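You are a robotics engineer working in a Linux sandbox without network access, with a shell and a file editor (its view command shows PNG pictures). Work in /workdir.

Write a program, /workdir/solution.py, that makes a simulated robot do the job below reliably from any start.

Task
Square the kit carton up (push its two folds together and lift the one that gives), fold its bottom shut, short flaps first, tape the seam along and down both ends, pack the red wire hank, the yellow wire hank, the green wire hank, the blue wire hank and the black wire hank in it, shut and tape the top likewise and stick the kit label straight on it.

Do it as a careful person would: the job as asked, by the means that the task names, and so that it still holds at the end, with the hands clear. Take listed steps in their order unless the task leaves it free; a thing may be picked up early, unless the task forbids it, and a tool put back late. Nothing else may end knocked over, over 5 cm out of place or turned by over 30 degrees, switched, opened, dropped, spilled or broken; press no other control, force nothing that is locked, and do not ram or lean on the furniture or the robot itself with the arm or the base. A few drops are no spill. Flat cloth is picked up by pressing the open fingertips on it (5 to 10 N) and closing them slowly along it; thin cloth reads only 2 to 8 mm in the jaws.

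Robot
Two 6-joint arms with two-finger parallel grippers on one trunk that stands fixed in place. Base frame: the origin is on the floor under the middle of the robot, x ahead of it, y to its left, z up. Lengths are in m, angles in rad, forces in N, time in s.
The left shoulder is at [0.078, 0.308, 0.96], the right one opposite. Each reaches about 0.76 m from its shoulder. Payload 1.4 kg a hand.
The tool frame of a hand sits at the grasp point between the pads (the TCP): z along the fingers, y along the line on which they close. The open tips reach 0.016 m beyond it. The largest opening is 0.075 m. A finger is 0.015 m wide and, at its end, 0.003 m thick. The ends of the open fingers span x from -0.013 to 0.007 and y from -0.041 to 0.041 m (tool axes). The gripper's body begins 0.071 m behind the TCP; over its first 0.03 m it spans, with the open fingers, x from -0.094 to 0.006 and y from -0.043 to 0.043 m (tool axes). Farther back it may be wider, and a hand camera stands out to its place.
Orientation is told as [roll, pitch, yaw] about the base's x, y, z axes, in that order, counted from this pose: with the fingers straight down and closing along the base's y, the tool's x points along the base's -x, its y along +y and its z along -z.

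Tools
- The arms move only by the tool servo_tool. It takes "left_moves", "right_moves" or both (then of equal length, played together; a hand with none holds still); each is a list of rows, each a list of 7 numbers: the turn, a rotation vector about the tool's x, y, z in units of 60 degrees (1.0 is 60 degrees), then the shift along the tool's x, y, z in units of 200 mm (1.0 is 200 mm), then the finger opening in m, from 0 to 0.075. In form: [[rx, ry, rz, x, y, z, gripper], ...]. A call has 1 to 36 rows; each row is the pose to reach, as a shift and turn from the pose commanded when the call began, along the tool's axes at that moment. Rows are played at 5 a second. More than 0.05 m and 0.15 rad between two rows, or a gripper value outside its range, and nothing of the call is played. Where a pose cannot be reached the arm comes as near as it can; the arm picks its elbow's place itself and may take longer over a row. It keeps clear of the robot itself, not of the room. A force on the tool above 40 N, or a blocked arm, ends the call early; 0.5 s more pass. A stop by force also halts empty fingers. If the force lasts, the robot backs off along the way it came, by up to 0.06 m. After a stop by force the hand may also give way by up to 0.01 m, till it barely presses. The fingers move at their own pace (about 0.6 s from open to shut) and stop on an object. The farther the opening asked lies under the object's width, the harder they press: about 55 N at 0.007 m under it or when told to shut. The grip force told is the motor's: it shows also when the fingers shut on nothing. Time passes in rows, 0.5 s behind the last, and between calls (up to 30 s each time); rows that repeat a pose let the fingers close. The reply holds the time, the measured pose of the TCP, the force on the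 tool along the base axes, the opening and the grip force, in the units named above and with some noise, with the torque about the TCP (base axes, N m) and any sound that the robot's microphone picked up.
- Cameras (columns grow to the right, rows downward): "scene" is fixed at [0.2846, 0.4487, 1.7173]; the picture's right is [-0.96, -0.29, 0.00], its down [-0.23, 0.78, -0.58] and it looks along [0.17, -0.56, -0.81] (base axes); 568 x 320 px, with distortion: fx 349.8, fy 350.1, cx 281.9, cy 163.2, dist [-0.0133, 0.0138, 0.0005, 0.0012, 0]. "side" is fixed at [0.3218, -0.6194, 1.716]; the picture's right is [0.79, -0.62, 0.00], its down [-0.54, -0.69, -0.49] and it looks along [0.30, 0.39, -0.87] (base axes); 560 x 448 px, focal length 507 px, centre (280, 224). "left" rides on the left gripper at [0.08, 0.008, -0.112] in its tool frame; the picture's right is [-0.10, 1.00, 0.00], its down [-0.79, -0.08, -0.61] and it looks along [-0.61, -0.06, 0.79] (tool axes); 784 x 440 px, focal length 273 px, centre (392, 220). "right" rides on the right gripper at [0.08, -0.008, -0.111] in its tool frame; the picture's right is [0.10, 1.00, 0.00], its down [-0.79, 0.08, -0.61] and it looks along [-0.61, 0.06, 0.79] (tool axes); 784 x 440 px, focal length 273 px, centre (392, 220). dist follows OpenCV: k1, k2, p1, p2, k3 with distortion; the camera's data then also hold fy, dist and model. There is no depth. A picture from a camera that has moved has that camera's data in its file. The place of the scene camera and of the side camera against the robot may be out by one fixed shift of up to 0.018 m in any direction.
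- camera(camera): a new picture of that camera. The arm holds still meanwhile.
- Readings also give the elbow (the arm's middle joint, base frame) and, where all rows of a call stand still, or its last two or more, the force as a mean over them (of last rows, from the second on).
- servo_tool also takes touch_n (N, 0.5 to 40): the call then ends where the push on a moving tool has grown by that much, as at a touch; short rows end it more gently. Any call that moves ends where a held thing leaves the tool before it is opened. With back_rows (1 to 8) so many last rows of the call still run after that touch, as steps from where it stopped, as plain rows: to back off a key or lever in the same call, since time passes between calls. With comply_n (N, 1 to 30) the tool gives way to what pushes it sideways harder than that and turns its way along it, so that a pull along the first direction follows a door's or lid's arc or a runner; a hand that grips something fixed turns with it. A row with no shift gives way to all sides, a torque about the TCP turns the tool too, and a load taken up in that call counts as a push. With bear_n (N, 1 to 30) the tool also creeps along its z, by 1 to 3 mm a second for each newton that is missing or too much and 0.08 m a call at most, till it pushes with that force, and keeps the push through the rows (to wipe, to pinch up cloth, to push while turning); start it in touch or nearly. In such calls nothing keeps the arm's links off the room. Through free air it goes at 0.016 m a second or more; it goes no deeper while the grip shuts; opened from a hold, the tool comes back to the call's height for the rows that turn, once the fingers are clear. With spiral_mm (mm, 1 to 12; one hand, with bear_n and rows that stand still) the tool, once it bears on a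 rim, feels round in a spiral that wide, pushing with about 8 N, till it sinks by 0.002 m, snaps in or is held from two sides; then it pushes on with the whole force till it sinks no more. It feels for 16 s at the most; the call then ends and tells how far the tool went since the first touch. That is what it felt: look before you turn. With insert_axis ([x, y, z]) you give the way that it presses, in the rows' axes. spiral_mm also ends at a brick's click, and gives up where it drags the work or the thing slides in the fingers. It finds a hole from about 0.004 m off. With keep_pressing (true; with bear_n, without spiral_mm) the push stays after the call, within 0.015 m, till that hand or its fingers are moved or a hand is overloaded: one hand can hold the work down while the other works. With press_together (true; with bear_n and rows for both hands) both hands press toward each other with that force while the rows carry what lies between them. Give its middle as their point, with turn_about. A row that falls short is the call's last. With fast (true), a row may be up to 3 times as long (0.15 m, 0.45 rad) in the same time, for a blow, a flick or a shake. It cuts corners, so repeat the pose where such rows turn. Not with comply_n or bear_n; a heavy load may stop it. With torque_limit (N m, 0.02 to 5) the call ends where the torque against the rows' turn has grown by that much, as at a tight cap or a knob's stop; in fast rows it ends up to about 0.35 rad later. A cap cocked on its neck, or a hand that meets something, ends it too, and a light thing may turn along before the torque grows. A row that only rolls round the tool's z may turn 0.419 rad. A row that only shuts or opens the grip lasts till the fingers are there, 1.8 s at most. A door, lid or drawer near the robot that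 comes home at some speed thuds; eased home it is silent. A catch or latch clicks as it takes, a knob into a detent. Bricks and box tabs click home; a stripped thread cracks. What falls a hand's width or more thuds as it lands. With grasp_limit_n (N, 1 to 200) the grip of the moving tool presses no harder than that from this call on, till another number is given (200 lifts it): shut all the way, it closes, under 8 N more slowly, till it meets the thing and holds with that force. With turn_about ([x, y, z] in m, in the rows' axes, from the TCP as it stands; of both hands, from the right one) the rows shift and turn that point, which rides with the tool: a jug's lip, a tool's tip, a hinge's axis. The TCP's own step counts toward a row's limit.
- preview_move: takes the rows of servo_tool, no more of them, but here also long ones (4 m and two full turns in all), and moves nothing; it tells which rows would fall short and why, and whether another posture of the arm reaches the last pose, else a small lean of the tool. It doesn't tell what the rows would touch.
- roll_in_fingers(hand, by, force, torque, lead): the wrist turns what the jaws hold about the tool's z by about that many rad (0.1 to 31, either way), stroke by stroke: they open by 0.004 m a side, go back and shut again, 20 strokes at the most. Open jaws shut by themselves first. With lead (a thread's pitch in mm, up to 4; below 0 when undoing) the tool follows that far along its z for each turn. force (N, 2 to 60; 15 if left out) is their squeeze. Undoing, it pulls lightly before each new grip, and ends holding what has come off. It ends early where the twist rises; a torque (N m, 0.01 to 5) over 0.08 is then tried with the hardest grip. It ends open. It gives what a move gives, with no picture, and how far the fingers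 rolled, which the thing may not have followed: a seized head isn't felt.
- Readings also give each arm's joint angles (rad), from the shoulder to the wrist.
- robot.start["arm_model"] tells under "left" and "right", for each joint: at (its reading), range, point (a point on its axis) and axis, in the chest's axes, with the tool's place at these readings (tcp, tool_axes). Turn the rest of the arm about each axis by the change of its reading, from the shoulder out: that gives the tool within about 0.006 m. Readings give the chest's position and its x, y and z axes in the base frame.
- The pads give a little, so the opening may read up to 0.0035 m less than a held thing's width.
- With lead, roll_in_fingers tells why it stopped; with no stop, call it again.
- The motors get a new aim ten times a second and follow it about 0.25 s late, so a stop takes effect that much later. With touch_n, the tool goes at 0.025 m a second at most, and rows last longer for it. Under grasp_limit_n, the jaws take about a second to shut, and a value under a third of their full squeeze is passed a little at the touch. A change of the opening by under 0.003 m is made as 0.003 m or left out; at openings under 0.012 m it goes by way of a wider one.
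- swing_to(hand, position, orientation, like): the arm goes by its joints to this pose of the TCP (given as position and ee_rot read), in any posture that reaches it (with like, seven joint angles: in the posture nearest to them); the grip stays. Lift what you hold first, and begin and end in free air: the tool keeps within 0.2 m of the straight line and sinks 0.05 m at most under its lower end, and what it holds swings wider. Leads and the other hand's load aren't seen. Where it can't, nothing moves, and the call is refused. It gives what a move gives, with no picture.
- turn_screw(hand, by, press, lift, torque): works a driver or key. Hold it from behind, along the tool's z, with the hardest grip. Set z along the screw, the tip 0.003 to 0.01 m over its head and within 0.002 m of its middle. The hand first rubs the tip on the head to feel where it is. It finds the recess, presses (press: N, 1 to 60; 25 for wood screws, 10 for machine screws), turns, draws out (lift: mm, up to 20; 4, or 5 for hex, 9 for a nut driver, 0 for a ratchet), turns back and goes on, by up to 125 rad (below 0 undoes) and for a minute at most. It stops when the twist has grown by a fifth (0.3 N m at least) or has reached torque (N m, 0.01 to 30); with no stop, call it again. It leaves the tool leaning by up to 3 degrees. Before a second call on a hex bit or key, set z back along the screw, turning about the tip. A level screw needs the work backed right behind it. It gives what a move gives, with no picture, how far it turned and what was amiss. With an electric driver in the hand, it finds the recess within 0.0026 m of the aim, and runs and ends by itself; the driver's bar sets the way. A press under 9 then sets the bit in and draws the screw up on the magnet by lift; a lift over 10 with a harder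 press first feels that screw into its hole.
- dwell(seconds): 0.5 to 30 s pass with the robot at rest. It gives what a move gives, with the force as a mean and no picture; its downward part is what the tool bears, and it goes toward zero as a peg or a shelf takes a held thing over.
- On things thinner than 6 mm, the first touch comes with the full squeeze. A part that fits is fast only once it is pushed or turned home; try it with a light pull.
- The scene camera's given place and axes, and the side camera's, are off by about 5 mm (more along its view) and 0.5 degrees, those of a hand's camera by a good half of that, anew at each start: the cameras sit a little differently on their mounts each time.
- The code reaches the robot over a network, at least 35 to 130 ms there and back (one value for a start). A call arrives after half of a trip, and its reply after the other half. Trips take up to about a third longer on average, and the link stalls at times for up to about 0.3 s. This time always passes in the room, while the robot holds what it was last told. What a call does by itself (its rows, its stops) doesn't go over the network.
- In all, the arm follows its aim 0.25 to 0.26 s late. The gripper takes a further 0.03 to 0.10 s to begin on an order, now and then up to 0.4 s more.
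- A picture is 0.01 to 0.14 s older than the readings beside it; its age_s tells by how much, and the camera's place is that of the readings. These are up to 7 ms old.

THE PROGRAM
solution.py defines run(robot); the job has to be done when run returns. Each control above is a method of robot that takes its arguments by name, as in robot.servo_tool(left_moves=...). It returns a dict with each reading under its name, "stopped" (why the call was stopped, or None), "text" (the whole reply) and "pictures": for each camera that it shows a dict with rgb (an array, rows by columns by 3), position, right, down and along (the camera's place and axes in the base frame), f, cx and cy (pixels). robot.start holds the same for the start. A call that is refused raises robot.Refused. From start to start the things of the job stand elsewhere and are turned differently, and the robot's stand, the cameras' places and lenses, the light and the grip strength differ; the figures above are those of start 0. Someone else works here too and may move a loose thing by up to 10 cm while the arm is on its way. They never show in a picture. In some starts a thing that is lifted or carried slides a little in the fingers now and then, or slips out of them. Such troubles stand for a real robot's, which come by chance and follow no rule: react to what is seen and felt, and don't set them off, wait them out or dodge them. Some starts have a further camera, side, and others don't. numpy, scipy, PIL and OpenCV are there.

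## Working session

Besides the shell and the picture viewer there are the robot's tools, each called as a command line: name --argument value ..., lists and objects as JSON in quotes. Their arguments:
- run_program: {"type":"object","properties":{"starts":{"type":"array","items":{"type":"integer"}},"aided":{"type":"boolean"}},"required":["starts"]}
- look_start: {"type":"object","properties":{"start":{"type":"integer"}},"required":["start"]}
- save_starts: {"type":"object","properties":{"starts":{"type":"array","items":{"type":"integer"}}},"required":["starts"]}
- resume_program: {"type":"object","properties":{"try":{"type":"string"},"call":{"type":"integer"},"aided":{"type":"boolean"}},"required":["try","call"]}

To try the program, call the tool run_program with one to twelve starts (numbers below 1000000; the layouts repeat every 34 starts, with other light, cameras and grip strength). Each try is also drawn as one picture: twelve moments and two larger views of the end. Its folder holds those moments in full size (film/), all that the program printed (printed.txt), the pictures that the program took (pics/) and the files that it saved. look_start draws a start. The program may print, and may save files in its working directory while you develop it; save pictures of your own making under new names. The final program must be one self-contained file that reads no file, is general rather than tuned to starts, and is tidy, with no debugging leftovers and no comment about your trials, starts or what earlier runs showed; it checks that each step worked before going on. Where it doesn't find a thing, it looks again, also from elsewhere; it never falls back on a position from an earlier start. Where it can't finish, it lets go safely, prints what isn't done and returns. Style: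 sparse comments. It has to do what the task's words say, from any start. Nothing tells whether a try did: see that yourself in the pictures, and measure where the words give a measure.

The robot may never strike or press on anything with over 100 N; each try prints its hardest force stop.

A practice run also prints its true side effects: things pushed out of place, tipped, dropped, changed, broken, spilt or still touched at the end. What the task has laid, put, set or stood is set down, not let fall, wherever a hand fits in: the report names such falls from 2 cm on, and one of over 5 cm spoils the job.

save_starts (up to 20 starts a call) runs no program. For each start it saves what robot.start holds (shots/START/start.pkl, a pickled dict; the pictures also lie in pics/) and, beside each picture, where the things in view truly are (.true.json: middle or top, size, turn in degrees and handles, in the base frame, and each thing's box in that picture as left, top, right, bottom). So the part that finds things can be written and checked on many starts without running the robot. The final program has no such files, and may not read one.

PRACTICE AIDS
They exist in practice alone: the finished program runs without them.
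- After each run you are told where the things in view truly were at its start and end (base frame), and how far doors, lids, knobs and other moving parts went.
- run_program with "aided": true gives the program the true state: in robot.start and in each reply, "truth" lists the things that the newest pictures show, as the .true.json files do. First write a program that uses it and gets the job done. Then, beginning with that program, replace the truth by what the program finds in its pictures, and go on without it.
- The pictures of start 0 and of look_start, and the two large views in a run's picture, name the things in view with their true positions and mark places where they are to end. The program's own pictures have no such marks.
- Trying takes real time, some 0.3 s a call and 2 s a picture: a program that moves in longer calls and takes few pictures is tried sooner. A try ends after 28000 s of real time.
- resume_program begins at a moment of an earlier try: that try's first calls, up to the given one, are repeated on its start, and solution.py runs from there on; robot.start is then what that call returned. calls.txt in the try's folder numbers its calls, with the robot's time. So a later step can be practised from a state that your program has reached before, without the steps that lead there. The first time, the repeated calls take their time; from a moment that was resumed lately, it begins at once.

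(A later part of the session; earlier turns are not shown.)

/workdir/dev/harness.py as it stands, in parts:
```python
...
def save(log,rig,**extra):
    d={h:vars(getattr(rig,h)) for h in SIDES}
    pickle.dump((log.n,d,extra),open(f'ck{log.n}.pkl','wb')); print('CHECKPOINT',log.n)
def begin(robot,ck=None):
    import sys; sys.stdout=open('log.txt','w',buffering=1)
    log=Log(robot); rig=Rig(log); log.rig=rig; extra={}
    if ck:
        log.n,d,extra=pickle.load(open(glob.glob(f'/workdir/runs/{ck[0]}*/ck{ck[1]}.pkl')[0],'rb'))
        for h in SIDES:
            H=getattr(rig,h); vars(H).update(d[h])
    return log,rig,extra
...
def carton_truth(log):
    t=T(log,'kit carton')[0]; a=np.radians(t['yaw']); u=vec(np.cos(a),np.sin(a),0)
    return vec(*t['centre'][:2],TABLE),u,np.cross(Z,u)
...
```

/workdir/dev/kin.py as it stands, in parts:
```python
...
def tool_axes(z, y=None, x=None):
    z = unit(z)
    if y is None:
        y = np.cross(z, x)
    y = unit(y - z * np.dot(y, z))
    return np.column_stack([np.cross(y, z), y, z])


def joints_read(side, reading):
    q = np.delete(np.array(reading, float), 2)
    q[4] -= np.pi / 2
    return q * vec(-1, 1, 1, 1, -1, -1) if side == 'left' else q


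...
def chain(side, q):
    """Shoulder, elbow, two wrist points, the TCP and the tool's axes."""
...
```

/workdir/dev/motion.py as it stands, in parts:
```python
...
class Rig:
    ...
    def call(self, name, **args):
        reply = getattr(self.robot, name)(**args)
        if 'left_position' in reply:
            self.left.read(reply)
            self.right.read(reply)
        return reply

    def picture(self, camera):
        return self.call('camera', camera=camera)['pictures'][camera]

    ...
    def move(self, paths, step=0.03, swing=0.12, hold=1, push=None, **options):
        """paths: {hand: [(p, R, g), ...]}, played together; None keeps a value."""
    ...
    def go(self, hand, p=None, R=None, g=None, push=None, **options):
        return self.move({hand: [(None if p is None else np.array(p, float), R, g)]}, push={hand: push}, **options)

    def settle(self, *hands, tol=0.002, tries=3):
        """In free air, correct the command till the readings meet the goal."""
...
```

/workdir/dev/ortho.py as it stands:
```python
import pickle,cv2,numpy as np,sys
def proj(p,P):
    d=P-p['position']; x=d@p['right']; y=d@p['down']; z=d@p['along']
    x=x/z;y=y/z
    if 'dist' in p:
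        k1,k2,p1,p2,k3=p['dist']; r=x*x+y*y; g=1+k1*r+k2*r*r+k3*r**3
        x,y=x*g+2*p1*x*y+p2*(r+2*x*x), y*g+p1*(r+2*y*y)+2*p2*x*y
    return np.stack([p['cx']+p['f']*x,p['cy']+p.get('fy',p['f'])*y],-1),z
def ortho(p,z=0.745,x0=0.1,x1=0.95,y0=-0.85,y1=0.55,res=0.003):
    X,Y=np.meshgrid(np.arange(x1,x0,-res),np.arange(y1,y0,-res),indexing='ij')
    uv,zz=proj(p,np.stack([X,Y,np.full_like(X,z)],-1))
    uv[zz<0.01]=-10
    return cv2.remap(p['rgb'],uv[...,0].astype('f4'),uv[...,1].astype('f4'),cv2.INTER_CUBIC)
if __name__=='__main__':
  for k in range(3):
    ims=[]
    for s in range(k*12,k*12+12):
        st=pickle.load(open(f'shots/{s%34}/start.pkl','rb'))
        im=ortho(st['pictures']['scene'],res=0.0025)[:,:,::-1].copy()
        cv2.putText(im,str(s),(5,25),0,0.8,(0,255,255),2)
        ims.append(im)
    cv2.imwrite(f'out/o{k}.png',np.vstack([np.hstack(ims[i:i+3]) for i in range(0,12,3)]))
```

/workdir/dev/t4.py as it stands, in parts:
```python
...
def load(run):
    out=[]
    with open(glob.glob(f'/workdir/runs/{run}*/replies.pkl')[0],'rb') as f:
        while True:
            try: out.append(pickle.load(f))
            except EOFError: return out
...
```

```bash
cd /workdir; cat runs/018*/log.txt | cut -c1-200; python dev/sheet.py 018 3 0.7
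```

```text
#21 t27.1  R[0.509 -0.198 0.987][0.64 0.77 -1.1 ] F[-12. 3. -6.] o0.0217 e[1 0 1][0 0 0]
      C[0.497, -0.132, 0.742] yaw-83.0 tilt0 LW=2
#22 t28.7  R[0.512 -0.198 0.96 ][0.67 0.76 -1.07] F[1. -2. 2.] o0.0217 e[4 0 6][0 -2 0]
#23 t31.4  R[0.512 -0.198 0.956][0.66 0.75 -1.08] F[1. -1. 9.] o0.0217 e[4 0 2][0 -1 0]
#24 cam left (1.5s)
    [{'name': 'red tape gun', 'centre': [0.554, -0.204, 0.914], 'size': [0.307, 0.125, 0.058], 'yaw': 0.0, 'tilt': 90, 'foot_top_z': [0.748, 1.079], 'handles': [[0.5, -0.204, 0.991]]}]
#25 t34.2  R[0.424 -0.199 0.957][0.67 0.74 -1.07] F[7. -2. 3.] o0.0217 e[6 -1 3][0 -2 0]
#26 cam left (2.5s)
    [{'name': 'red tape gun', 'centre': [0.467, -0.202, 0.914], 'size': [0.307, 0.125, 0.058], 'yaw': 0.0, 'tilt': 90, 'foot_top_z': [0.748, 1.079], 'handles': [[0.411, -0.202, 0.99]]}]
#27 t36.1  R[0.409 -0.198 0.983][0.62 0.78 -1.11] F[1. 3. -11.] o0.0217 e[1 0 -3][0 1 0]
#28 cam left (1.5s)
    [{'name': 'red tape gun', 'centre': [0.448, -0.202, 0.935], 'size': [0.307, 0.125, 0.058], 'yaw': 1.0, 'tilt': 91, 'foot_top_z': [0.769, 1.101], 'handles': [[0.397, -0.202, 1.015]]}]
#29 t38.1  R[0.544 -0.198 0.992][0.4 0.83 -1.27] F[-17. 4. -6.] o0.0217 e[1 0 -1][0 0 0]
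#30 t39.8  R[0.546 -0.198 0.966][0.42 0.83 -1.26] F[3. -3. 2.] o0.0217 e[3 0 6][0 -1 0]
#31 t42.6  R[0.546 -0.199 0.961][0.4 0.82 -1.28] F[-1. -2. 15.] o0.0217 e[3 -1 0][-1 0 0]
#32 cam left (1.7s)
    [{'name': 'red tape gun', 'centre': [0.579, -0.205, 0.913], 'size': [0.307, 0.125, 0.058], 'yaw': -1.0, 'tilt': 90, 'foot_top_z': [0.749, 1.077], 'handles': [[0.54, -0.204, 1.0]]}]
#33 t45.4  R[0.464 -0.201 0.96 ][0.5 0.78 -1.19] F[9. -1. 10.] o0.0217 e[11 -3 0][-2 -5 0]
#34 cam left (4.8s)
    [{'name': 'red tape gun', 'centre': [0.502, -0.205, 0.914], 'size': [0.307, 0.125, 0.058], 'yaw': -2.0, 'tilt': 89, 'foot_top_z': [0.748, 1.08], 'handles': [[0.456, -0.204, 0.997]]}]
#35 t47.4  R[0.443 -0.198 0.988][0.4 0.83 -1.26] F[-0. 0. -10.] o0.0217 e[0 0 -5][0 0 0]
#36 cam left (1.4s)
    [{'name': 'red tape gun', 'centre': [0.474, -0.202, 0.934], 'size': [0.307, 0.125, 0.058], 'yaw': 1.0, 'tilt': 90, 'foot_top_z': [0.77, 1.097], 'handles': [[0.437, -0.202, 1.021]]}]
CHECKPOINT 36
/workdir/runs/018_start20 6
```

View /workdir/out/a.png

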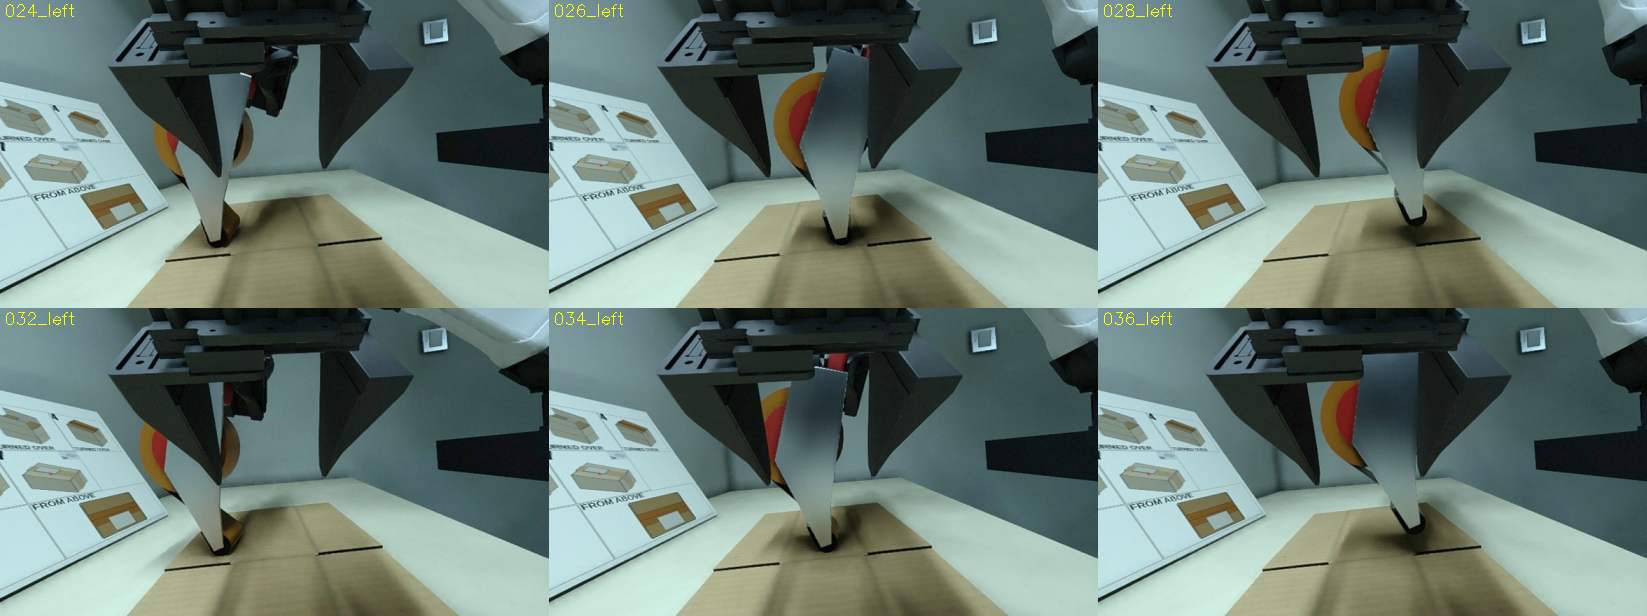

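```bash
cd /workdir; cat >> dev/harness.py <<'E'
TIP=vec(-0.003,0,0.016)
def tip(p,R,g=None): return (np.array(p)-R@TIP,R,g)
def rad(a): return np.radians(a)
def looks(rig,*names):
    for n in names: rig.picture(n)
E
cat > solution.py <<'E'
import sys; sys.path.insert(0,'/workdir/dev')
from harness import *
def run(robot):
    log,rig,_=begin(robot,('013',49)); R=rig.right; L=rig.left
    c=vec(0.507,-0.116,0.74); a=rad(-84); u=vec(np.cos(a),np.sin(a),0); v=np.cross(Z,u)
    rig.go(R,R.p-0.002*u,push=-5*Z-0.5*u)
    H=c-0.1*u-0.042*v+0.065*Z
    Rl=tool_axes(v+0.55*u-0.3*Z,x=-u)
    arc=lambda a,r=0.042: H+r*(-v*np.cos(rad(a))+u*np.sin(rad(a)))+0.004*(-u*np.cos(rad(a))-v*np.sin(rad(a)))
    print(ik('left',*tip(arc(-20),Rl)[:2]),ik('left',*tip(arc(130),Rl)[:2]))
    rig.move({L:[(L.p-0.03*u+0.06*Z,None,None),tip(arc(-20)-0.02*u+0.03*Z,Rl),tip(arc(-20),Rl)]}); rig.settle(L)
    looks(rig,'left','scene')
    save(log,rig)
    rig.move({L:[tip(arc(a),Rl) for a in (0,20,40,60,80,90)]},step=0.015)
    looks(rig,'left')
    rig.move({L:[tip(arc(a),Rl) for a in (110,130)]},step=0.015)
    looks(rig,'left')
    rig.move({L:[tip(arc(a),Rl) for a in (100,70)]+[tip(arc(70)-0.07*v,Rl)]},step=0.015)
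    looks(rig,'left')
    save(log,rig)
    rig.go(R,R.p+0.03*Z+0.01*u)
    looks(rig,'left','scene')
    rig.call('dwell',seconds=10)
    save(log,rig)
E
```

```text
(no output)
```

resume_program --try "runs/013_start20" --call 49 --aided true

```text
start 20: the program ran to its end; ended at 79 s after 14 calls; force stops 0; side effects: none; picture: runs/019_start20/film.png
truly, at the start (base frame, m): kit carton middle [0.497, -0.132, 0.742], turned -83.0 degrees; wire hank middle [0.654, -0.028, 0.753], turned -131.0 degrees; kit carton inside top [0.458, -0.137, 0.813], turned -83.0 degrees; wire hank middle [0.385, 0.316, 0.753], turned -86.0 degrees; wire hank middle [0.45, 0.219, 0.753], turned 1.0 degrees; wire hank middle [0.305, -0.012, 0.753], turned -104.0 degrees; wire hank middle [0.444, 0.095, 0.753], turned 32.0 degrees; kit label middle [0.598, 0.134, 0.815], turned -96.0 degrees; kit carton left bottom flap middle [0.416, -0.112, 0.748], turned to 0.0 degrees (shut 90.0, open 0.0); kit carton front bottom flap middle [0.416, -0.142, 0.742], turned to 0.0 degrees (shut 90.0, open 0.0); kit carton back bottom flap middle [0.434, -0.281, 0.751], turned to 0.0 degrees (shut 90.0, open 0.0); kit carton left wall middle [0.493, -0.102, 0.748], turned to 2.0 degrees (shut 90.0, open 0.0); kit carton right bottom flap middle [0.442, -0.31, 0.744], turned to -0.0 degrees (shut 90.0, open 0.0); kit carton back wall middle [0.515, -0.27, 0.751], turned to 178.0 degrees (shut 90.0, open 0.0); kit carton right wall middle [0.518, -0.3, 0.744], turned to 2.0 degrees (shut 90.0, open 0.0); kit carton left top flap middle [0.57, -0.092, 0.748], turned to 0.0 degrees (shut 90.0, open 0.0)
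truly, at the end (base frame, m): kit carton middle [0.487, -0.065, 0.742], turned -68.0 degrees; wire hank middle [0.654, -0.028, 0.753], turned -131.0 degrees; kit carton inside top [0.45, -0.079, 0.813], turned -68.0 degrees; wire hank middle [0.385, 0.316, 0.753], turned -86.0 degrees; wire hank middle [0.45, 0.219, 0.753], turned 1.0 degrees; wire hank middle [0.301, -0.01, 0.753], turned -90.0 degrees; wire hank middle [0.444, 0.095, 0.753], turned 32.0 degrees; kit label middle [0.598, 0.134, 0.815], turned -96.0 degrees; kit carton left bottom flap middle [0.401, -0.057, 0.777], turned to 1.0 degrees (shut 90.0, open 0.0); kit carton left wall middle [0.473, -0.029, 0.777], turned to 27.2 degrees (shut 90.0, open 0.0); kit carton front bottom flap middle [0.412, -0.095, 0.742], turned to 0.6 degrees (shut 90.0, open 0.0); kit carton back bottom flap middle [0.457, -0.21, 0.809], turned to 1.4 degrees (shut 90.0, open 0.0); kit carton back wall middle [0.533, -0.18, 0.81], turned to 152.8 degrees (shut 90.0, open 0.0); kit carton left top flap middle [0.545, 0.0, 0.777], turned to 0.0 degrees (shut 90.0, open 0.0); kit carton right bottom flap middle [0.475, -0.245, 0.774], turned to -0.0 degrees (shut 90.0, open 0.0); kit carton right wall middle [0.547, -0.216, 0.774], turned to 27.2 degrees (shut 90.0, open 0.0)
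truly, parts that move: kit carton left bottom flap turns from 90 (shut) to 0 (open) degrees: 0 at the start, 0 to 1.3 on the way, 1 at the end; kit carton front bottom flap turns from 90 (shut) to 0 (open) degrees: 0 at the start, 0 to 1.2 on the way, 0.6 at the end; kit carton back bottom flap turns from 90 (shut) to 0 (open) degrees: 0 at the start, 0 to 1.4 on the way, 1.4 at the end; kit carton left wall turns from 90 (shut) to 0 (open) degrees: 2 at the start, 2 to 92.4 on the way, 27.2 at the end; kit carton right bottom flap turns from 90 (shut) to 0 (open) degrees: -0 at the start, -0 to -0 on the way, -0 at the end; kit carton back wall turns from 90 (shut) to 0 (open) degrees: 178 at the start, 87.6 to 178 on the way, 152.8 at the end; kit carton right wall turns from 90 (shut) to 0 (open) degrees: 2 at the start, 2 to 92.4 on the way, 27.2 at the end; kit carton left top flap turns from 90 (shut) to 0 (open) degrees: 0 at the start, 0 to 0 on the way, 0 at the end
```

```bash
cd /workdir; cat runs/019*/log.txt | cut -c1-200; python dev/sheet.py 019 3 0.66
```

```text
#50 t55.8  R[0.503 -0.215 0.901][0.31 -0.35 0.13] F[12. -3. 6.] o0.0 e[-1 -2 2][0 0 0] {'stops so far': 2}
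      C[0.507, -0.116, 0.743] yaw-84.0 tilt1 LW=92 RW=92
(array([-0.999,  0.876,  2.364, -1.361, -0.578,  1.259]), np.float64(0.17505613775116524)) (array([-0.921,  0.963,  2.021, -1.118, -0.504,  1.286]), np.float64(0.41770391775779636))
#51 t61.4  L[0.4 0.01 0.827][1.32 -0.16 -1.92] F[-2. 3. 7.] o0.0 e[-2 8 18][-1 0 1] {'left hand out of reach, approached as far as the arm can': "row 25 (row 25: the arm would meet the robot's body; s
      C[0.473, -0.05, 0.742] yaw-75.0 tilt0 FBF=1 KBF=1 LBF=1 LW=44 RW=44
#52 cam left (1.5s)
#53 cam scene (0.8s)
CHECKPOINT 53
#54 t62.6  L[0.4 0.01 0.827][1.32 -0.16 -1.92] F[-1. 2. 6.] o0.0 e[-42 64 19][-1 0 1] {'left hand out of reach, approached as far as the arm can': "row 1 (row 1: the arm would meet the robot's body; s
#55 cam left (1.0s)
#56 t65.0  L[0.471 -0.049 0.818][1.36 -0.15 -1.94] F[-6. 6. 6.] o0.0 e[2 -5 9][-2 -2 0] {'stops so far': 2}
      C[0.496, -0.064, 0.742] yaw-71.0 tilt0 FBF=1 KBF=1 LBF=1 LW=31
#57 cam left (1.2s)
#58 t66.9  L[0.401 -0.057 0.802][1.31 -0.12 -1.95] F[3. -5. -7.] o0.0 e[43 2 -6][1 0 -1] {'left hand out of reach, approached as far as the arm can': "row 6 (row 6: the arm would meet the robot's body
      C[0.487, -0.065, 0.742] yaw-68.0 tilt0 FBF=1 KBF=1 LBF=1 LW=27 RW=27
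#59 cam left (1.5s)
CHECKPOINT 59
#60 t68.3  R[0.505 -0.22 0.932][0.34 -0.35 0.12] F[-0. 1. -5.] o0.0 e[-1 3 3][1 0 0] {'stops so far': 2}
#61 cam left (1.0s)
#62 cam scene (1.0s)
#63 t79.2 dwell L[0.401 -0.057 0.804][1.31 -0.12 -1.94] F[3. -4. -7.] o0.0 R[0.505 -0.221 0.934][0.34 -0.35 0.12] F[-0. 1. -4.] o0.0 {'stops so far': 2}
CHECKPOINT 63
/workdir/runs/019_start20 9
```

View /workdir/out/a.png

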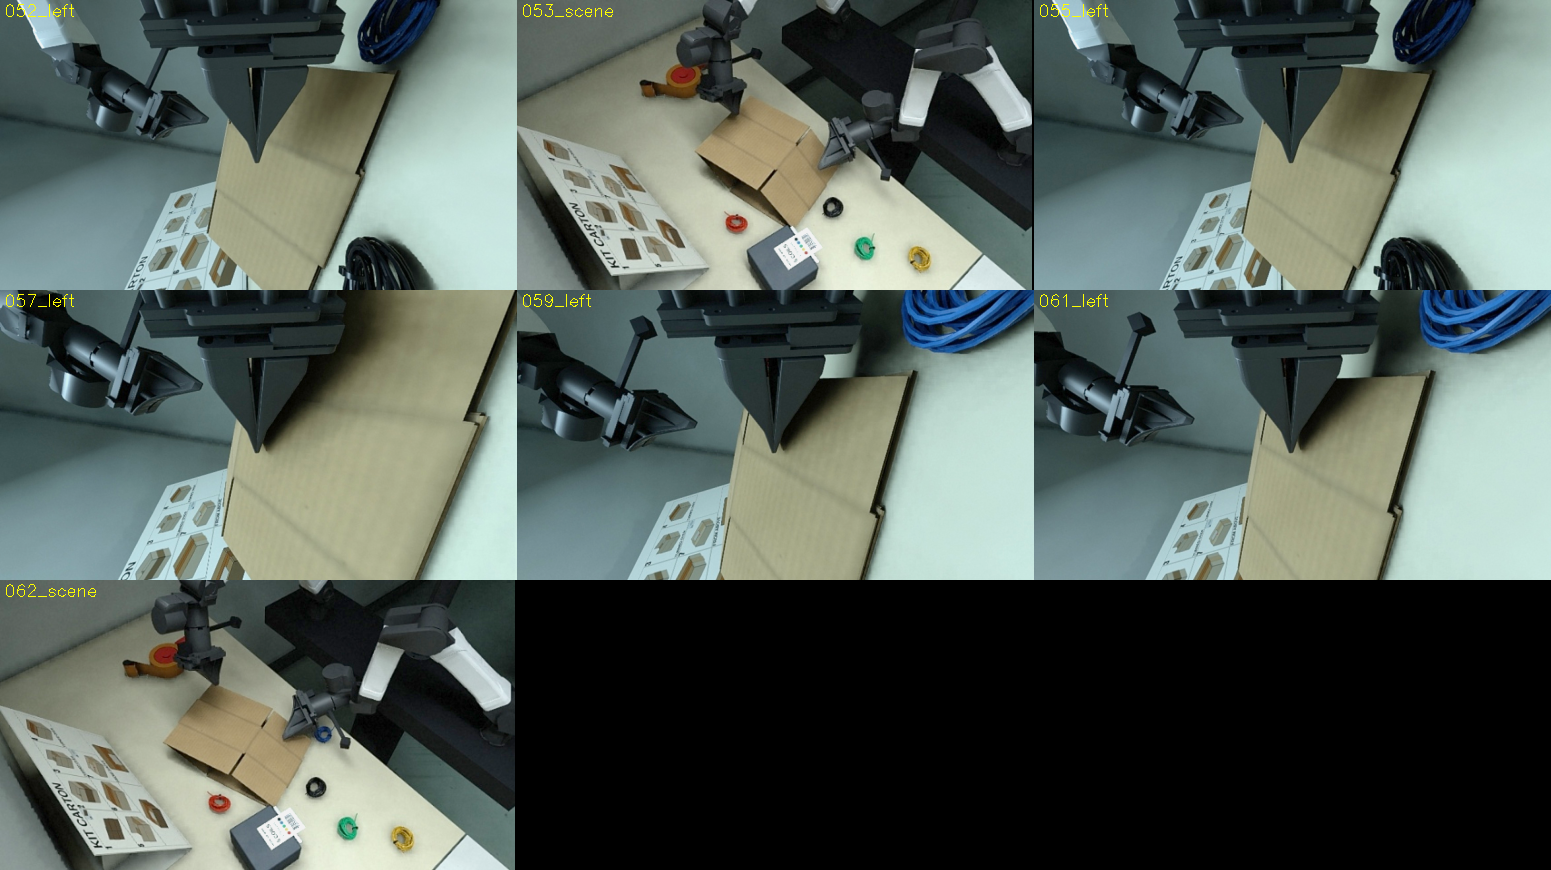

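```bash
cd /workdir; python - <<'E'
import sys; sys.path.insert(0,'dev')
from t4 import *
for n,name,k,r,c in load('019'):
    if n in (51,58):
        print([ (a,b) for a,b in r.items() if 'reach' in a]); q=joints_read('left',r['left_joint angles']); print(q,np.array(chain('left',q)[0]))
E
python - <<'E'
import cv2,glob
ims=[cv2.resize(cv2.imread(f),(760,428)) for f in [glob.glob('/workdir/runs/019*/film/*')[0],sorted(glob.glob('/workdir/runs/019*/film/*'))[2]]]
print(cv2.imread(glob.glob('/workdir/runs/019*/film/*')[0]).shape, cv2.imread('/workdir/runs/019_start20/film.png').shape)
E
```

```text
[('left hand out of reach, approached as far as the arm can', "row 25 (row 25: the arm would meet the robot's body; short by 0.02 m and 0.0 rad)")]
[-0.99   0.794  2.419 -1.344 -0.576  1.244] [[0.071 0.283 0.96 ]
 [0.174 0.126 1.145]
 [0.198 0.09  0.896]
 [0.236 0.031 0.875]
 [0.4   0.01  0.827]]
[('left hand out of reach, approached as far as the arm can', "row 6 (row 6: the arm would meet the robot's body; short by 0.004 m and 0.0 rad)")]
[-1.082  0.939  2.14  -1.176 -0.647  1.241] [[ 0.069  0.282  0.96 ]
 [ 0.169  0.094  1.116]
 [ 0.205  0.028  0.875]
 [ 0.238 -0.034  0.851]
 [ 0.401 -0.057  0.802]]
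(400, 640, 3) (1000, 1280, 3)
```

View /workdir/runs/019_start20/film.png

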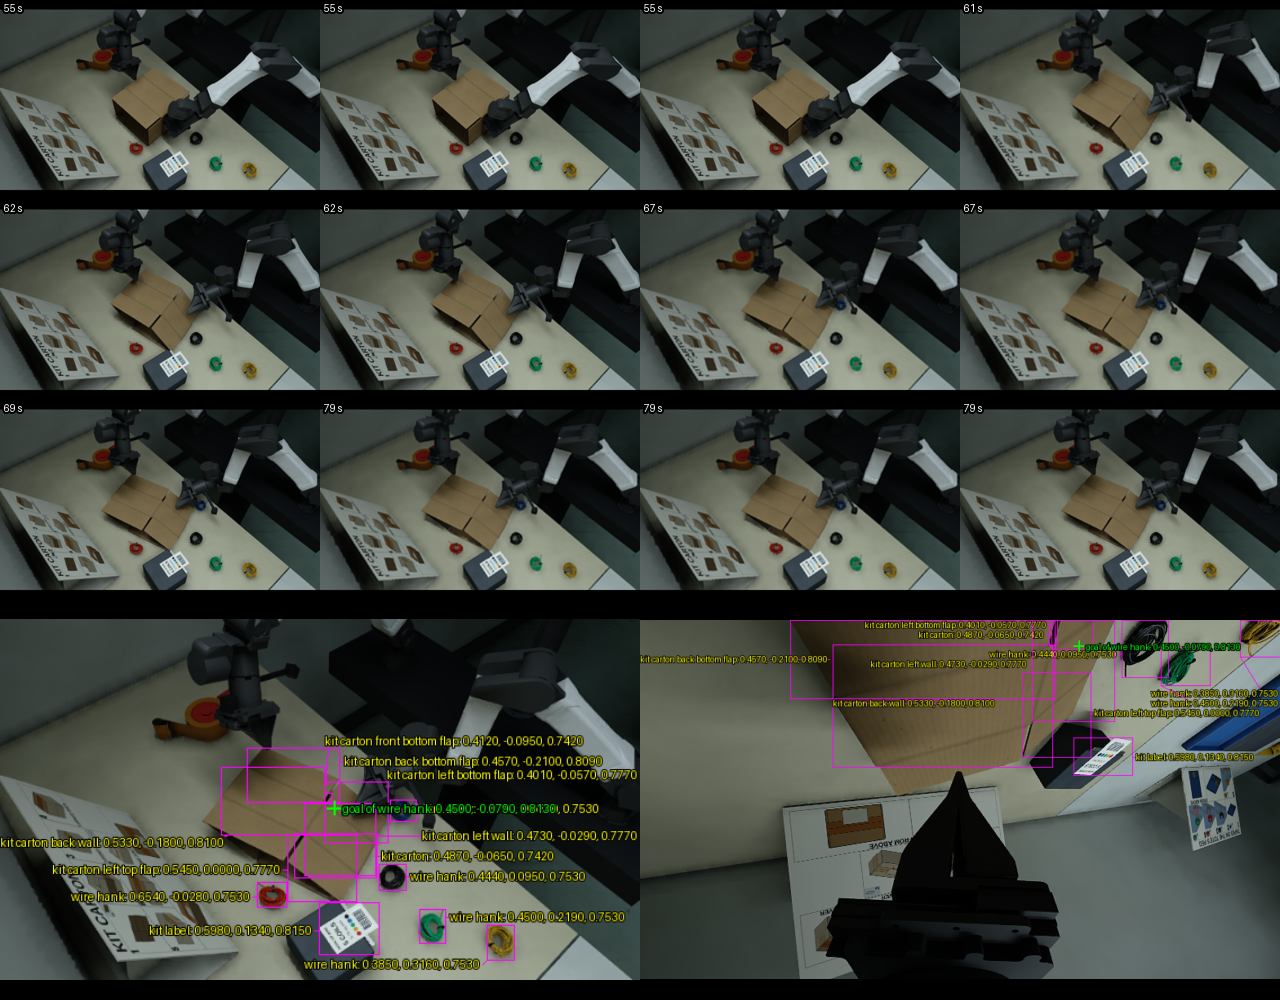

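```bash
cd /workdir; cat > solution.py <<'E'
import sys; sys.path.insert(0,'/workdir/dev')
from harness import *
def run(robot):
    log,rig,_=begin(robot,('015',70)); R=rig.right; L=rig.left
    c=vec(0.497,-0.051,0.74); a=rad(-83); u=vec(np.cos(a),np.sin(a),0); v=np.cross(Z,u)
    Rl=tool_axes(0.82*v+0.57*u-0.9*Z,x=-u)
    pl=c-0.01*u-0.098*v
    print(ik('left',*tip(pl,Rl)[:2]),chain('left',ik('left',*tip(pl,Rl)[:2])[0])[0])
    H=c+0.1*u+0.0035*Z
    arc=lambda t,r=0.125: H+r*(np.cos(rad(t))*u+np.sin(rad(t))*Z)+0.007*(np.sin(rad(t))*u-np.cos(rad(t))*Z)
    Rr=R.R
    rig.move({L:[tip(pl-0.04*v+0.1*Z,Rl),tip(pl-0.03*v+0.03*Z,Rl),tip(pl+0.015*Z,Rl)],R:[tip(arc(38)+0.05*u+0.08*Z,Rr),tip(arc(38)+0.05*u,Rr)]}); rig.settle(L)
    rig.move({L:[tip(pl+0.002*Z,Rl)]},push={L:-6*Z},step=0.005,hold=3)
    looks(rig,'left','scene')
    save(log,rig)
    last=38
    for top in (100,115,130):
        rig.move({R:[tip(arc(t),Rr) for t in np.linspace(last,top,6)]},step=0.015)
        for t in (top-20,top-40,top-60):
            rig.move({R:[tip(arc(t),Rr)]},step=0.015)
        last=t
        looks(rig,'scene')
    save(log,rig)
E
```

```text
(no output)
```

resume_program --try "runs/015_start20" --call 70 --aided true

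```text
start 20: the program ran to its end; ended at 130 s after 21 calls; force stops 0; side effects: kit carton front bottom is still touched; kit carton right is still touched; picture: runs/020_start20/film.png
truly, at the start (base frame, m): kit carton middle [0.497, -0.132, 0.742], turned -83.0 degrees; wire hank middle [0.654, -0.028, 0.753], turned -131.0 degrees; kit carton inside top [0.458, -0.137, 0.813], turned -83.0 degrees; wire hank middle [0.385, 0.316, 0.753], turned -86.0 degrees; wire hank middle [0.45, 0.219, 0.753], turned 1.0 degrees; wire hank middle [0.305, -0.012, 0.753], turned -104.0 degrees; wire hank middle [0.444, 0.095, 0.753], turned 32.0 degrees; kit label middle [0.598, 0.134, 0.815], turned -96.0 degrees; kit carton left bottom flap middle [0.416, -0.112, 0.748], turned to 0.0 degrees (shut 90.0, open 0.0); kit carton front bottom flap middle [0.416, -0.142, 0.742], turned to 0.0 degrees (shut 90.0, open 0.0); kit carton back bottom flap middle [0.434, -0.281, 0.751], turned to 0.0 degrees (shut 90.0, open 0.0); kit carton left wall middle [0.493, -0.102, 0.748], turned to 2.0 degrees (shut 90.0, open 0.0); kit carton right bottom flap middle [0.442, -0.31, 0.744], turned to -0.0 degrees (shut 90.0, open 0.0); kit carton back wall middle [0.515, -0.27, 0.751], turned to 178.0 degrees (shut 90.0, open 0.0); kit carton right wall middle [0.518, -0.3, 0.744], turned to 2.0 degrees (shut 90.0, open 0.0); kit carton left top flap middle [0.57, -0.092, 0.748], turned to 0.0 degrees (shut 90.0, open 0.0)
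truly, at the end (base frame, m): kit carton middle [0.509, -0.057, 0.742], turned -87.0 degrees; wire hank middle [0.654, -0.028, 0.753], turned -131.0 degrees; kit carton inside top [0.469, -0.059, 0.813], turned -87.0 degrees; wire hank middle [0.385, 0.316, 0.753], turned -86.0 degrees; wire hank middle [0.45, 0.219, 0.753], turned 1.0 degrees; wire hank middle [0.305, -0.012, 0.753], turned -104.0 degrees; wire hank middle [0.444, 0.095, 0.753], turned 32.0 degrees; kit label middle [0.598, 0.134, 0.815], turned -96.0 degrees; kit carton front bottom flap middle [0.427, -0.061, 0.742], turned to -0.0 degrees (shut 90.0, open 0.0); kit carton right wall middle [0.515, -0.176, 0.811], turned to 75.7 degrees (shut 90.0, open 0.0); kit carton left bottom flap middle [0.427, 0.023, 0.812], turned to 0.0 degrees (shut 90.0, open 0.0); kit carton right bottom flap middle [0.438, -0.18, 0.811], turned to -0.0 degrees (shut 90.0, open 0.0); kit carton back wall middle [0.51, -0.091, 0.881], turned to 104.3 degrees (shut 90.0, open 0.0); kit carton right top flap middle [0.592, -0.172, 0.811], turned to 0.1 degrees (shut 90.0, open 0.0); kit carton back bottom flap middle [0.429, -0.096, 0.881], turned to 0.0 degrees (shut 90.0, open 0.0); kit carton left wall middle [0.504, 0.027, 0.812], turned to 75.7 degrees (shut 90.0, open 0.0)
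truly, parts that move: kit carton left bottom flap turns from 90 (shut) to 0 (open) degrees: 0 at the start, 0 to 0 on the way, 0 at the end; kit carton front bottom flap turns from 90 (shut) to 0 (open) degrees: 0 at the start, 0 to 1.6 on the way, -0 at the end; kit carton back bottom flap turns from 90 (shut) to 0 (open) degrees: 0 at the start, 0 to 0 on the way, 0 at the end; kit carton left wall turns from 90 (shut) to 0 (open) degrees: 2 at the start, 2 to 106.6 on the way, 75.7 at the end; kit carton right bottom flap turns from 90 (shut) to 0 (open) degrees: -0 at the start, -0 to -0 on the way, -0 at the end; kit carton back wall turns from 90 (shut) to 0 (open) degrees: 178 at the start, 60.5 to 178 on the way, 104.3 at the end; kit carton right wall turns from 90 (shut) to 0 (open) degrees: 2 at the start, 2 to 119.5 on the way, 75.7 at the end; kit carton left top flap turns from 90 (shut) to 0 (open) degrees: 0 at the start, 0 to 0 on the way, 0 at the end
```

```bash
cd /workdir; cat runs/020*/log.txt | cut -c1-160; python dev/sheet.py 020 3 0.66
```

```text
(array([-0.998,  0.798,  2.042, -0.467, -0.373,  0.775]), np.float64(1.0117544900841664)) [array([0.071, 0.283, 0.96 ]), array([0.173, 0.124, 1.144]), array([0.
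#71 t100.4  L[0.389 -0.049 0.768][0.8 -0.33 -1.76] F[-5. 6. 5.] o0.0 e[0 -4 4][-1 0 0] R[0.518 -0.302 0.83 ][0.34 -0.36 0.12] F[-0. -0. 4.] o0.0 e[-2 6 2][1 0 0
      C[0.501, -0.05, 0.742] yaw-84.0 tilt0 LW=37 RW=37
#72 t101.5  L[0.389 -0.049 0.767][0.79 -0.33 -1.76] F[-1. -0. 3.] o0.0 e[0 -4 2][-1 0 0] {'stops so far': 2}
#73 t102.5  L[0.389 -0.046 0.766][0.79 -0.32 -1.76] F[-1. -0. 5.] o0.0 e[1 -1 1][0 0 0] {'stops so far': 2}
      C[0.501, -0.05, 0.742] yaw-85.0 tilt0 LW=37 RW=37
#74 t104.3  L[0.393 -0.047 0.76 ][0.82 -0.32 -1.75] F[-6. 6. 15.] o0.0 e[4 -3 8][-1 -2 1] {'stops so far': 2}
      C[0.507, -0.052, 0.742] yaw-85.0 tilt0 LW=36 RW=36
#75 cam left (1.4s)
#76 cam scene (1.2s)
CHECKPOINT 76
#77 t108.4  R[0.501 -0.143 0.883][0.31 -0.36 0.13] F[-6. -4. -3.] o0.0 e[1 -1 2][0 0 0] {'stops so far': 2}
      C[0.509, -0.05, 0.742] yaw-84.0 tilt0 FBF=0 LW=97 RW=97
#78 t109.8  R[0.505 -0.184 0.881][0.33 -0.35 0.12] F[8. 0. 0.] o0.0 e[0 0 3][1 0 0] {'stops so far': 2}
      C[0.509, -0.05, 0.742] yaw-84.0 tilt0 LW=79 RW=79
#79 t111.3  R[0.509 -0.222 0.868][0.33 -0.36 0.12] F[1. -0. 4.] o0.0 e[-1 3 6][1 0 0] {'stops so far': 2}
      C[0.509, -0.05, 0.742] yaw-84.0 tilt0 LW=63 RW=63
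#80 t112.7  R[0.513 -0.252 0.837][0.33 -0.36 0.12] F[1. 0. 5.] o0.0 e[-1 4 6][1 0 0] {'stops so far': 2}
      C[0.509, -0.05, 0.742] yaw-84.0 tilt0 LW=48 RW=48
#81 cam scene (1.0s)
#82 t116.9  R[0.495 -0.122 0.877][0.28 -0.36 0.13] F[-10. -7. -1.] o0.0 e[-1 -12 4][-2 0 -1] {'stops so far': 2}
      C[0.509, -0.05, 0.742] yaw-84.0 tilt1 FBF=1 LW=107 RW=107
#83 t118.3  R[0.498 -0.154 0.88 ][0.32 -0.34 0.12] F[7. 1. -2.] o0.0 e[-3 -2 -2][0 1 0] {'stops so far': 2}
      C[0.509, -0.05, 0.742] yaw-84.0 tilt1 FBF=1 LW=93 RW=93
#84 t119.7  R[0.505 -0.193 0.878][0.33 -0.35 0.12] F[5. -0. 1.] o0.0 e[-2 2 2][1 1 0] {'stops so far': 2}
      C[0.509, -0.05, 0.742] yaw-84.0 tilt0 LW=76 RW=76
#85 t121.2  R[0.509 -0.229 0.861][0.33 -0.36 0.12] F[-0. -0. 4.] o0.0 e[-2 4 6][1 0 0] {'stops so far': 2}
      C[0.509, -0.05, 0.742] yaw-84.0 tilt0 LW=60 RW=60
#86 cam scene (1.1s)
#87 t125.3  R[0.487 -0.101 0.867][0.26 -0.33 0.12] F[-11. -10. 4.] o0.0 e[-5 -19 10][-3 1 -1] {'stops so far': 2}
      C[0.508, -0.056, 0.743] yaw-87.0 tilt2 FBF=2 KTF=-7 RW=120
#88 t126.8  R[0.493 -0.122 0.875][0.32 -0.34 0.12] F[-0. 0. -5.] o0.0 e[-4 -2 -1][0 1 0] {'stops so far': 2}
      C[0.509, -0.057, 0.742] yaw-87.0 tilt1 FBF=1 KTF=-1 RW=111
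#89 t128.2  R[0.5 -0.161 0.882][0.33 -0.34 0.12] F[8. 2. -3.] o0.0 e[-3 2 0][1 1 0] {'stops so far': 2}
      C[0.509, -0.057, 0.742] yaw-87.0 tilt0 LW=93 RW=93
#90 t129.6  R[0.506 -0.201 0.878][0.33 -0.36 0.12] F[-1. 1. 4.] o0.0 e[-2 4 6][1 0 0] {'stops so far': 2}
      C[0.509, -0.057, 0.742] yaw-87.0 tilt0 LW=76 RW=76
#91 cam scene (1.1s)
CHECKPOINT 91
/workdir/runs/020_start20 6
```

View /workdir/out/a.png

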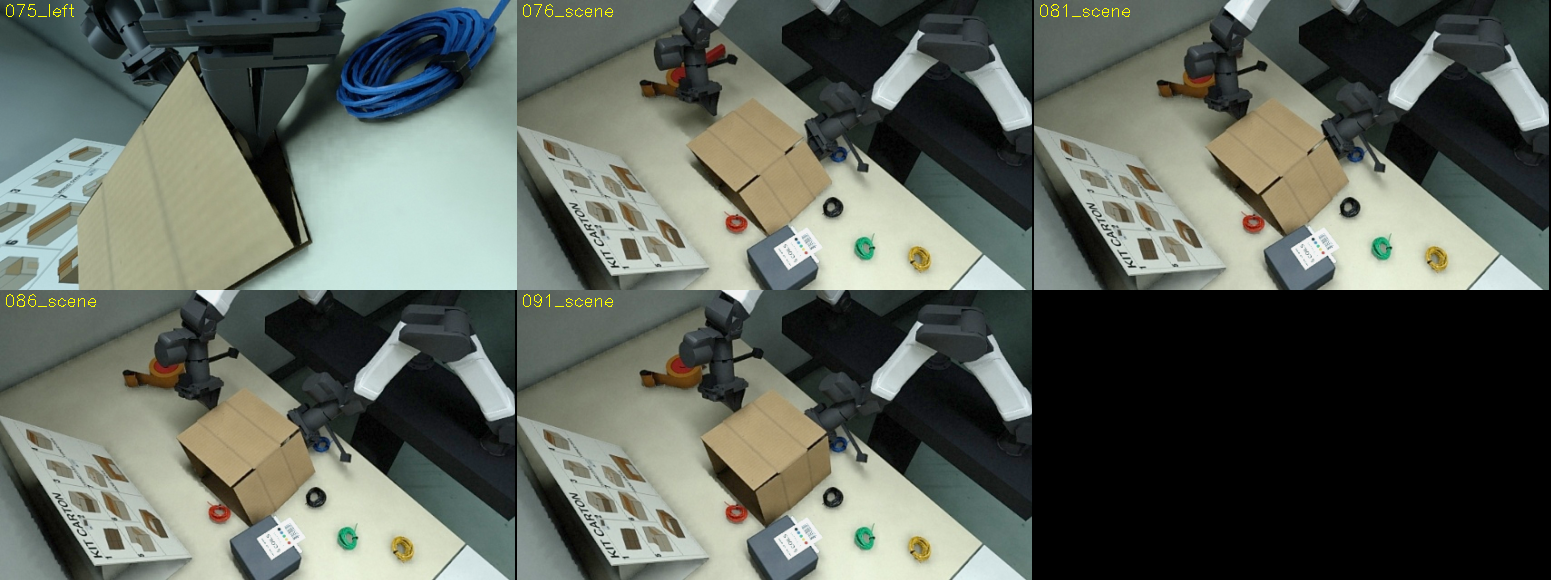

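```bash
cd /workdir; cat > solution.py <<'E'
import sys; sys.path.insert(0,'/workdir/dev')
from harness import *
def run(robot):
    log,rig,_=begin(robot,('020',91)); R=rig.right; L=rig.left
    Rr=R.R
    rig.go(R,R.p+vec(0,-0.1,-0.03),step=0.015)
    rig.call('dwell',seconds=5)
    rig.move({R:[(R.p+vec(0,-0.08,0),None,None)],L:[(L.p+vec(0.0,-0.08,0),None,None)]},push={L:-5*Z},step=0.01)
    looks(rig,'scene','left')
    save(log,rig)
    for top,wait in ((110,0),(110,15),(130,0),(145,0)):
        c,u,v=carton_truth(log)
        H=c+0.1*u+0.0035*Z
        arc=lambda t,r=0.125: H+r*(np.cos(rad(t))*u+np.sin(rad(t))*Z)+0.007*(np.sin(rad(t))*u-np.cos(rad(t))*Z)
        rig.move({R:[tip(arc(t),Rr) for t in np.linspace(40,top,8)]},step=0.02)
        if wait: rig.call('dwell',seconds=wait)
        rig.move({R:[tip(arc(t),Rr) for t in np.linspace(top,50,8)]+[tip(arc(50)+0.04*u,Rr)]},step=0.02)
        looks(rig,'scene','left')
    save(log,rig)
E
```

```text
(no output)
```

resume_program --try "runs/020_start20" --call 91 --aided true

```text
start 20: the program ran to its end; ended at 188 s after 22 calls; force stops 0; side effects: kit carton front bottom is still touched; picture: runs/021_start20/film.png
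truly, at the start (base frame, m): kit carton middle [0.497, -0.132, 0.742], turned -83.0 degrees; wire hank middle [0.654, -0.028, 0.753], turned -131.0 degrees; kit carton inside top [0.458, -0.137, 0.813], turned -83.0 degrees; wire hank middle [0.385, 0.316, 0.753], turned -86.0 degrees; wire hank middle [0.45, 0.219, 0.753], turned 1.0 degrees; wire hank middle [0.305, -0.012, 0.753], turned -104.0 degrees; wire hank middle [0.444, 0.095, 0.753], turned 32.0 degrees; kit label middle [0.598, 0.134, 0.815], turned -96.0 degrees; kit carton left bottom flap middle [0.416, -0.112, 0.748], turned to 0.0 degrees (shut 90.0, open 0.0); kit carton front bottom flap middle [0.416, -0.142, 0.742], turned to 0.0 degrees (shut 90.0, open 0.0); kit carton back bottom flap middle [0.434, -0.281, 0.751], turned to 0.0 degrees (shut 90.0, open 0.0); kit carton left wall middle [0.493, -0.102, 0.748], turned to 2.0 degrees (shut 90.0, open 0.0); kit carton right bottom flap middle [0.442, -0.31, 0.744], turned to -0.0 degrees (shut 90.0, open 0.0); kit carton back wall middle [0.515, -0.27, 0.751], turned to 178.0 degrees (shut 90.0, open 0.0); kit carton right wall middle [0.518, -0.3, 0.744], turned to 2.0 degrees (shut 90.0, open 0.0); kit carton left top flap middle [0.57, -0.092, 0.748], turned to 0.0 degrees (shut 90.0, open 0.0)
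truly, at the end (base frame, m): kit carton middle [0.519, -0.094, 0.742], turned -85.0 degrees; wire hank middle [0.657, -0.029, 0.753], turned -129.0 degrees; kit carton inside top [0.479, -0.098, 0.813], turned -85.0 degrees; wire hank middle [0.385, 0.316, 0.753], turned -86.0 degrees; wire hank middle [0.45, 0.219, 0.753], turned 1.0 degrees; wire hank middle [0.305, -0.012, 0.753], turned -104.0 degrees; wire hank middle [0.444, 0.095, 0.753], turned 32.0 degrees; kit label middle [0.598, 0.134, 0.815], turned -96.0 degrees; kit carton front bottom flap middle [0.438, -0.101, 0.742], turned to -0.0 degrees (shut 90.0, open 0.0); kit carton left bottom flap middle [0.434, -0.009, 0.813], turned to 0.0 degrees (shut 90.0, open 0.0); kit carton right wall middle [0.528, -0.205, 0.813], turned to 82.2 degrees (shut 90.0, open 0.0); kit carton right bottom flap middle [0.451, -0.212, 0.813], turned to -0.0 degrees (shut 90.0, open 0.0); kit carton back bottom flap middle [0.439, -0.12, 0.884], turned to 0.0 degrees (shut 90.0, open 0.0); kit carton right top flap middle [0.605, -0.199, 0.813], turned to 0.1 degrees (shut 90.0, open 0.0); kit carton left wall middle [0.511, -0.002, 0.813], turned to 82.2 degrees (shut 90.0, open 0.0); kit carton back wall middle [0.52, -0.113, 0.884], turned to 97.8 degrees (shut 90.0, open 0.0)
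truly, parts that move: kit carton left bottom flap turns from 90 (shut) to 0 (open) degrees: 0 at the start, 0 to 0 on the way, 0 at the end; kit carton front bottom flap turns from 90 (shut) to 0 (open) degrees: 0 at the start, 0 to 1.6 on the way, -0 at the end; kit carton back bottom flap turns from 90 (shut) to 0 (open) degrees: 0 at the start, 0 to 0 on the way, 0 at the end; kit carton left wall turns from 90 (shut) to 0 (open) degrees: 2 at the start, 2 to 106.6 on the way, 82.2 at the end; kit carton right bottom flap turns from 90 (shut) to 0 (open) degrees: -0 at the start, -0 to -0 on the way, -0 at the end; kit carton back wall turns from 90 (shut) to 0 (open) degrees: 178 at the start, 45 to 178 on the way, 97.8 at the end; kit carton right wall turns from 90 (shut) to 0 (open) degrees: 2 at the start, 2 to 135 on the way, 82.2 at the end; kit carton left top flap turns from 90 (shut) to 0 (open) degrees: 0 at the start, 0 to 0 on the way, 0 at the end
```

```bash
cd /workdir; cat runs/021*/log.txt | cut -c1-160; python dev/sheet.py 021 3 0.66 scene
```

```text
#92 t132.0  R[0.505 -0.299 0.845][0.34 -0.35 0.12] F[-12. 3. -0.] o0.0 e[-3 6 4][1 1 0] {'stops so far': 2}
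      C[0.509, -0.057, 0.742] yaw-87.0 tilt0 LW=62 RW=62
#93 t137.6 dwell L[0.395 -0.049 0.76 ][0.83 -0.33 -1.76] F[-5. 4. 12.] o0.0 R[0.505 -0.3 0.845][0.34 -0.35 0.12] F[-12. 3. -0.] o0.0 {'stops so far': 2}
#94 t140.1  L[0.401 -0.117 0.761][0.84 -0.29 -1.72] F[-2. 9. 10.] o0.0 e[12 8 10][1 -3 3] R[0.506 -0.379 0.844][0.34 -0.35 0.12] F[-12. 6. 0.] o0.0 e[-2 6 3][1 
      C[0.519, -0.091, 0.742] yaw-84.0 tilt0 LW=57 RW=57
#95 cam scene (1.4s)
#96 cam left (1.2s)
CHECKPOINT 96
#97 t145.1  R[0.516 -0.158 0.875][0.32 -0.34 0.12] F[8. 0. 1.] o0.0 e[-2 2 -2][0 1 0] {'stops so far': 2}
      C[0.519, -0.092, 0.742] yaw-84.0 tilt0 KTF=-1 RW=110
#98 t148.0  R[0.533 -0.318 0.852][0.34 -0.36 0.12] F[-13. 4. -1.] o0.0 e[-2 4 4][1 0 0] {'stops so far': 2}
      C[0.519, -0.092, 0.742] yaw-84.0 tilt0 LW=61 RW=61
#99 cam scene (1.9s)
#100 cam left (1.3s)
#101 t152.3  R[0.516 -0.161 0.875][0.31 -0.35 0.13] F[10. -1. 1.] o0.0 e[-2 1 -2][0 1 0] {'stops so far': 2}
      C[0.519, -0.092, 0.742] yaw-84.0 tilt0 KTF=-1 RW=109
#102 t167.9 dwell L[0.401 -0.117 0.761][0.84 -0.29 -1.72] F[-2. 7. 10.] o0.0 R[0.515 -0.16 0.875][0.32 -0.35 0.13] F[8. -1. 2.] o0.0 {'stops so far': 2}
#103 t170.7  R[0.533 -0.319 0.851][0.34 -0.35 0.12] F[-13. 4. -1.] o0.0 e[-2 3 3][1 0 0] {'stops so far': 2}
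      C[0.519, -0.092, 0.742] yaw-84.0 tilt0 LW=61 RW=61
#104 cam scene (1.2s)
#105 cam left (1.1s)
#106 t175.0  R[0.512 -0.123 0.864][0.31 -0.35 0.13] F[1. -2. 4.] o0.0 e[-2 -1 7][0 0 0] {'stops so far': 2}
      C[0.519, -0.092, 0.742] yaw-84.0 tilt0 KTF=-1 RW=126
#107 t179.3  R[0.533 -0.318 0.851][0.34 -0.36 0.12] F[-14. 4. -1.] o0.0 e[-2 4 3][1 0 0] {'stops so far': 2}
      C[0.519, -0.092, 0.742] yaw-84.0 tilt0 LW=70 RW=70
#108 cam scene (1.0s)
#109 cam left (1.1s)
#110 t183.6  R[0.507 -0.108 0.854][0.3 -0.35 0.12] F[-1. -6. 11.] o0.0 e[-4 -9 19][-1 1 0] {'stops so far': 2}
      C[0.519, -0.094, 0.743] yaw-85.0 tilt2 FBF=2 KTF=-5 RW=135
#111 t187.8  R[0.533 -0.318 0.851][0.33 -0.36 0.12] F[-15. 3. -1.] o0.0 e[-2 5 3][1 0 0] {'stops so far': 2}
      C[0.519, -0.094, 0.742] yaw-85.0 tilt0 LW=82 RW=82
#112 cam scene (1.3s)
#113 cam left (1.1s)
CHECKPOINT 113
/workdir/runs/021_start20 6
```

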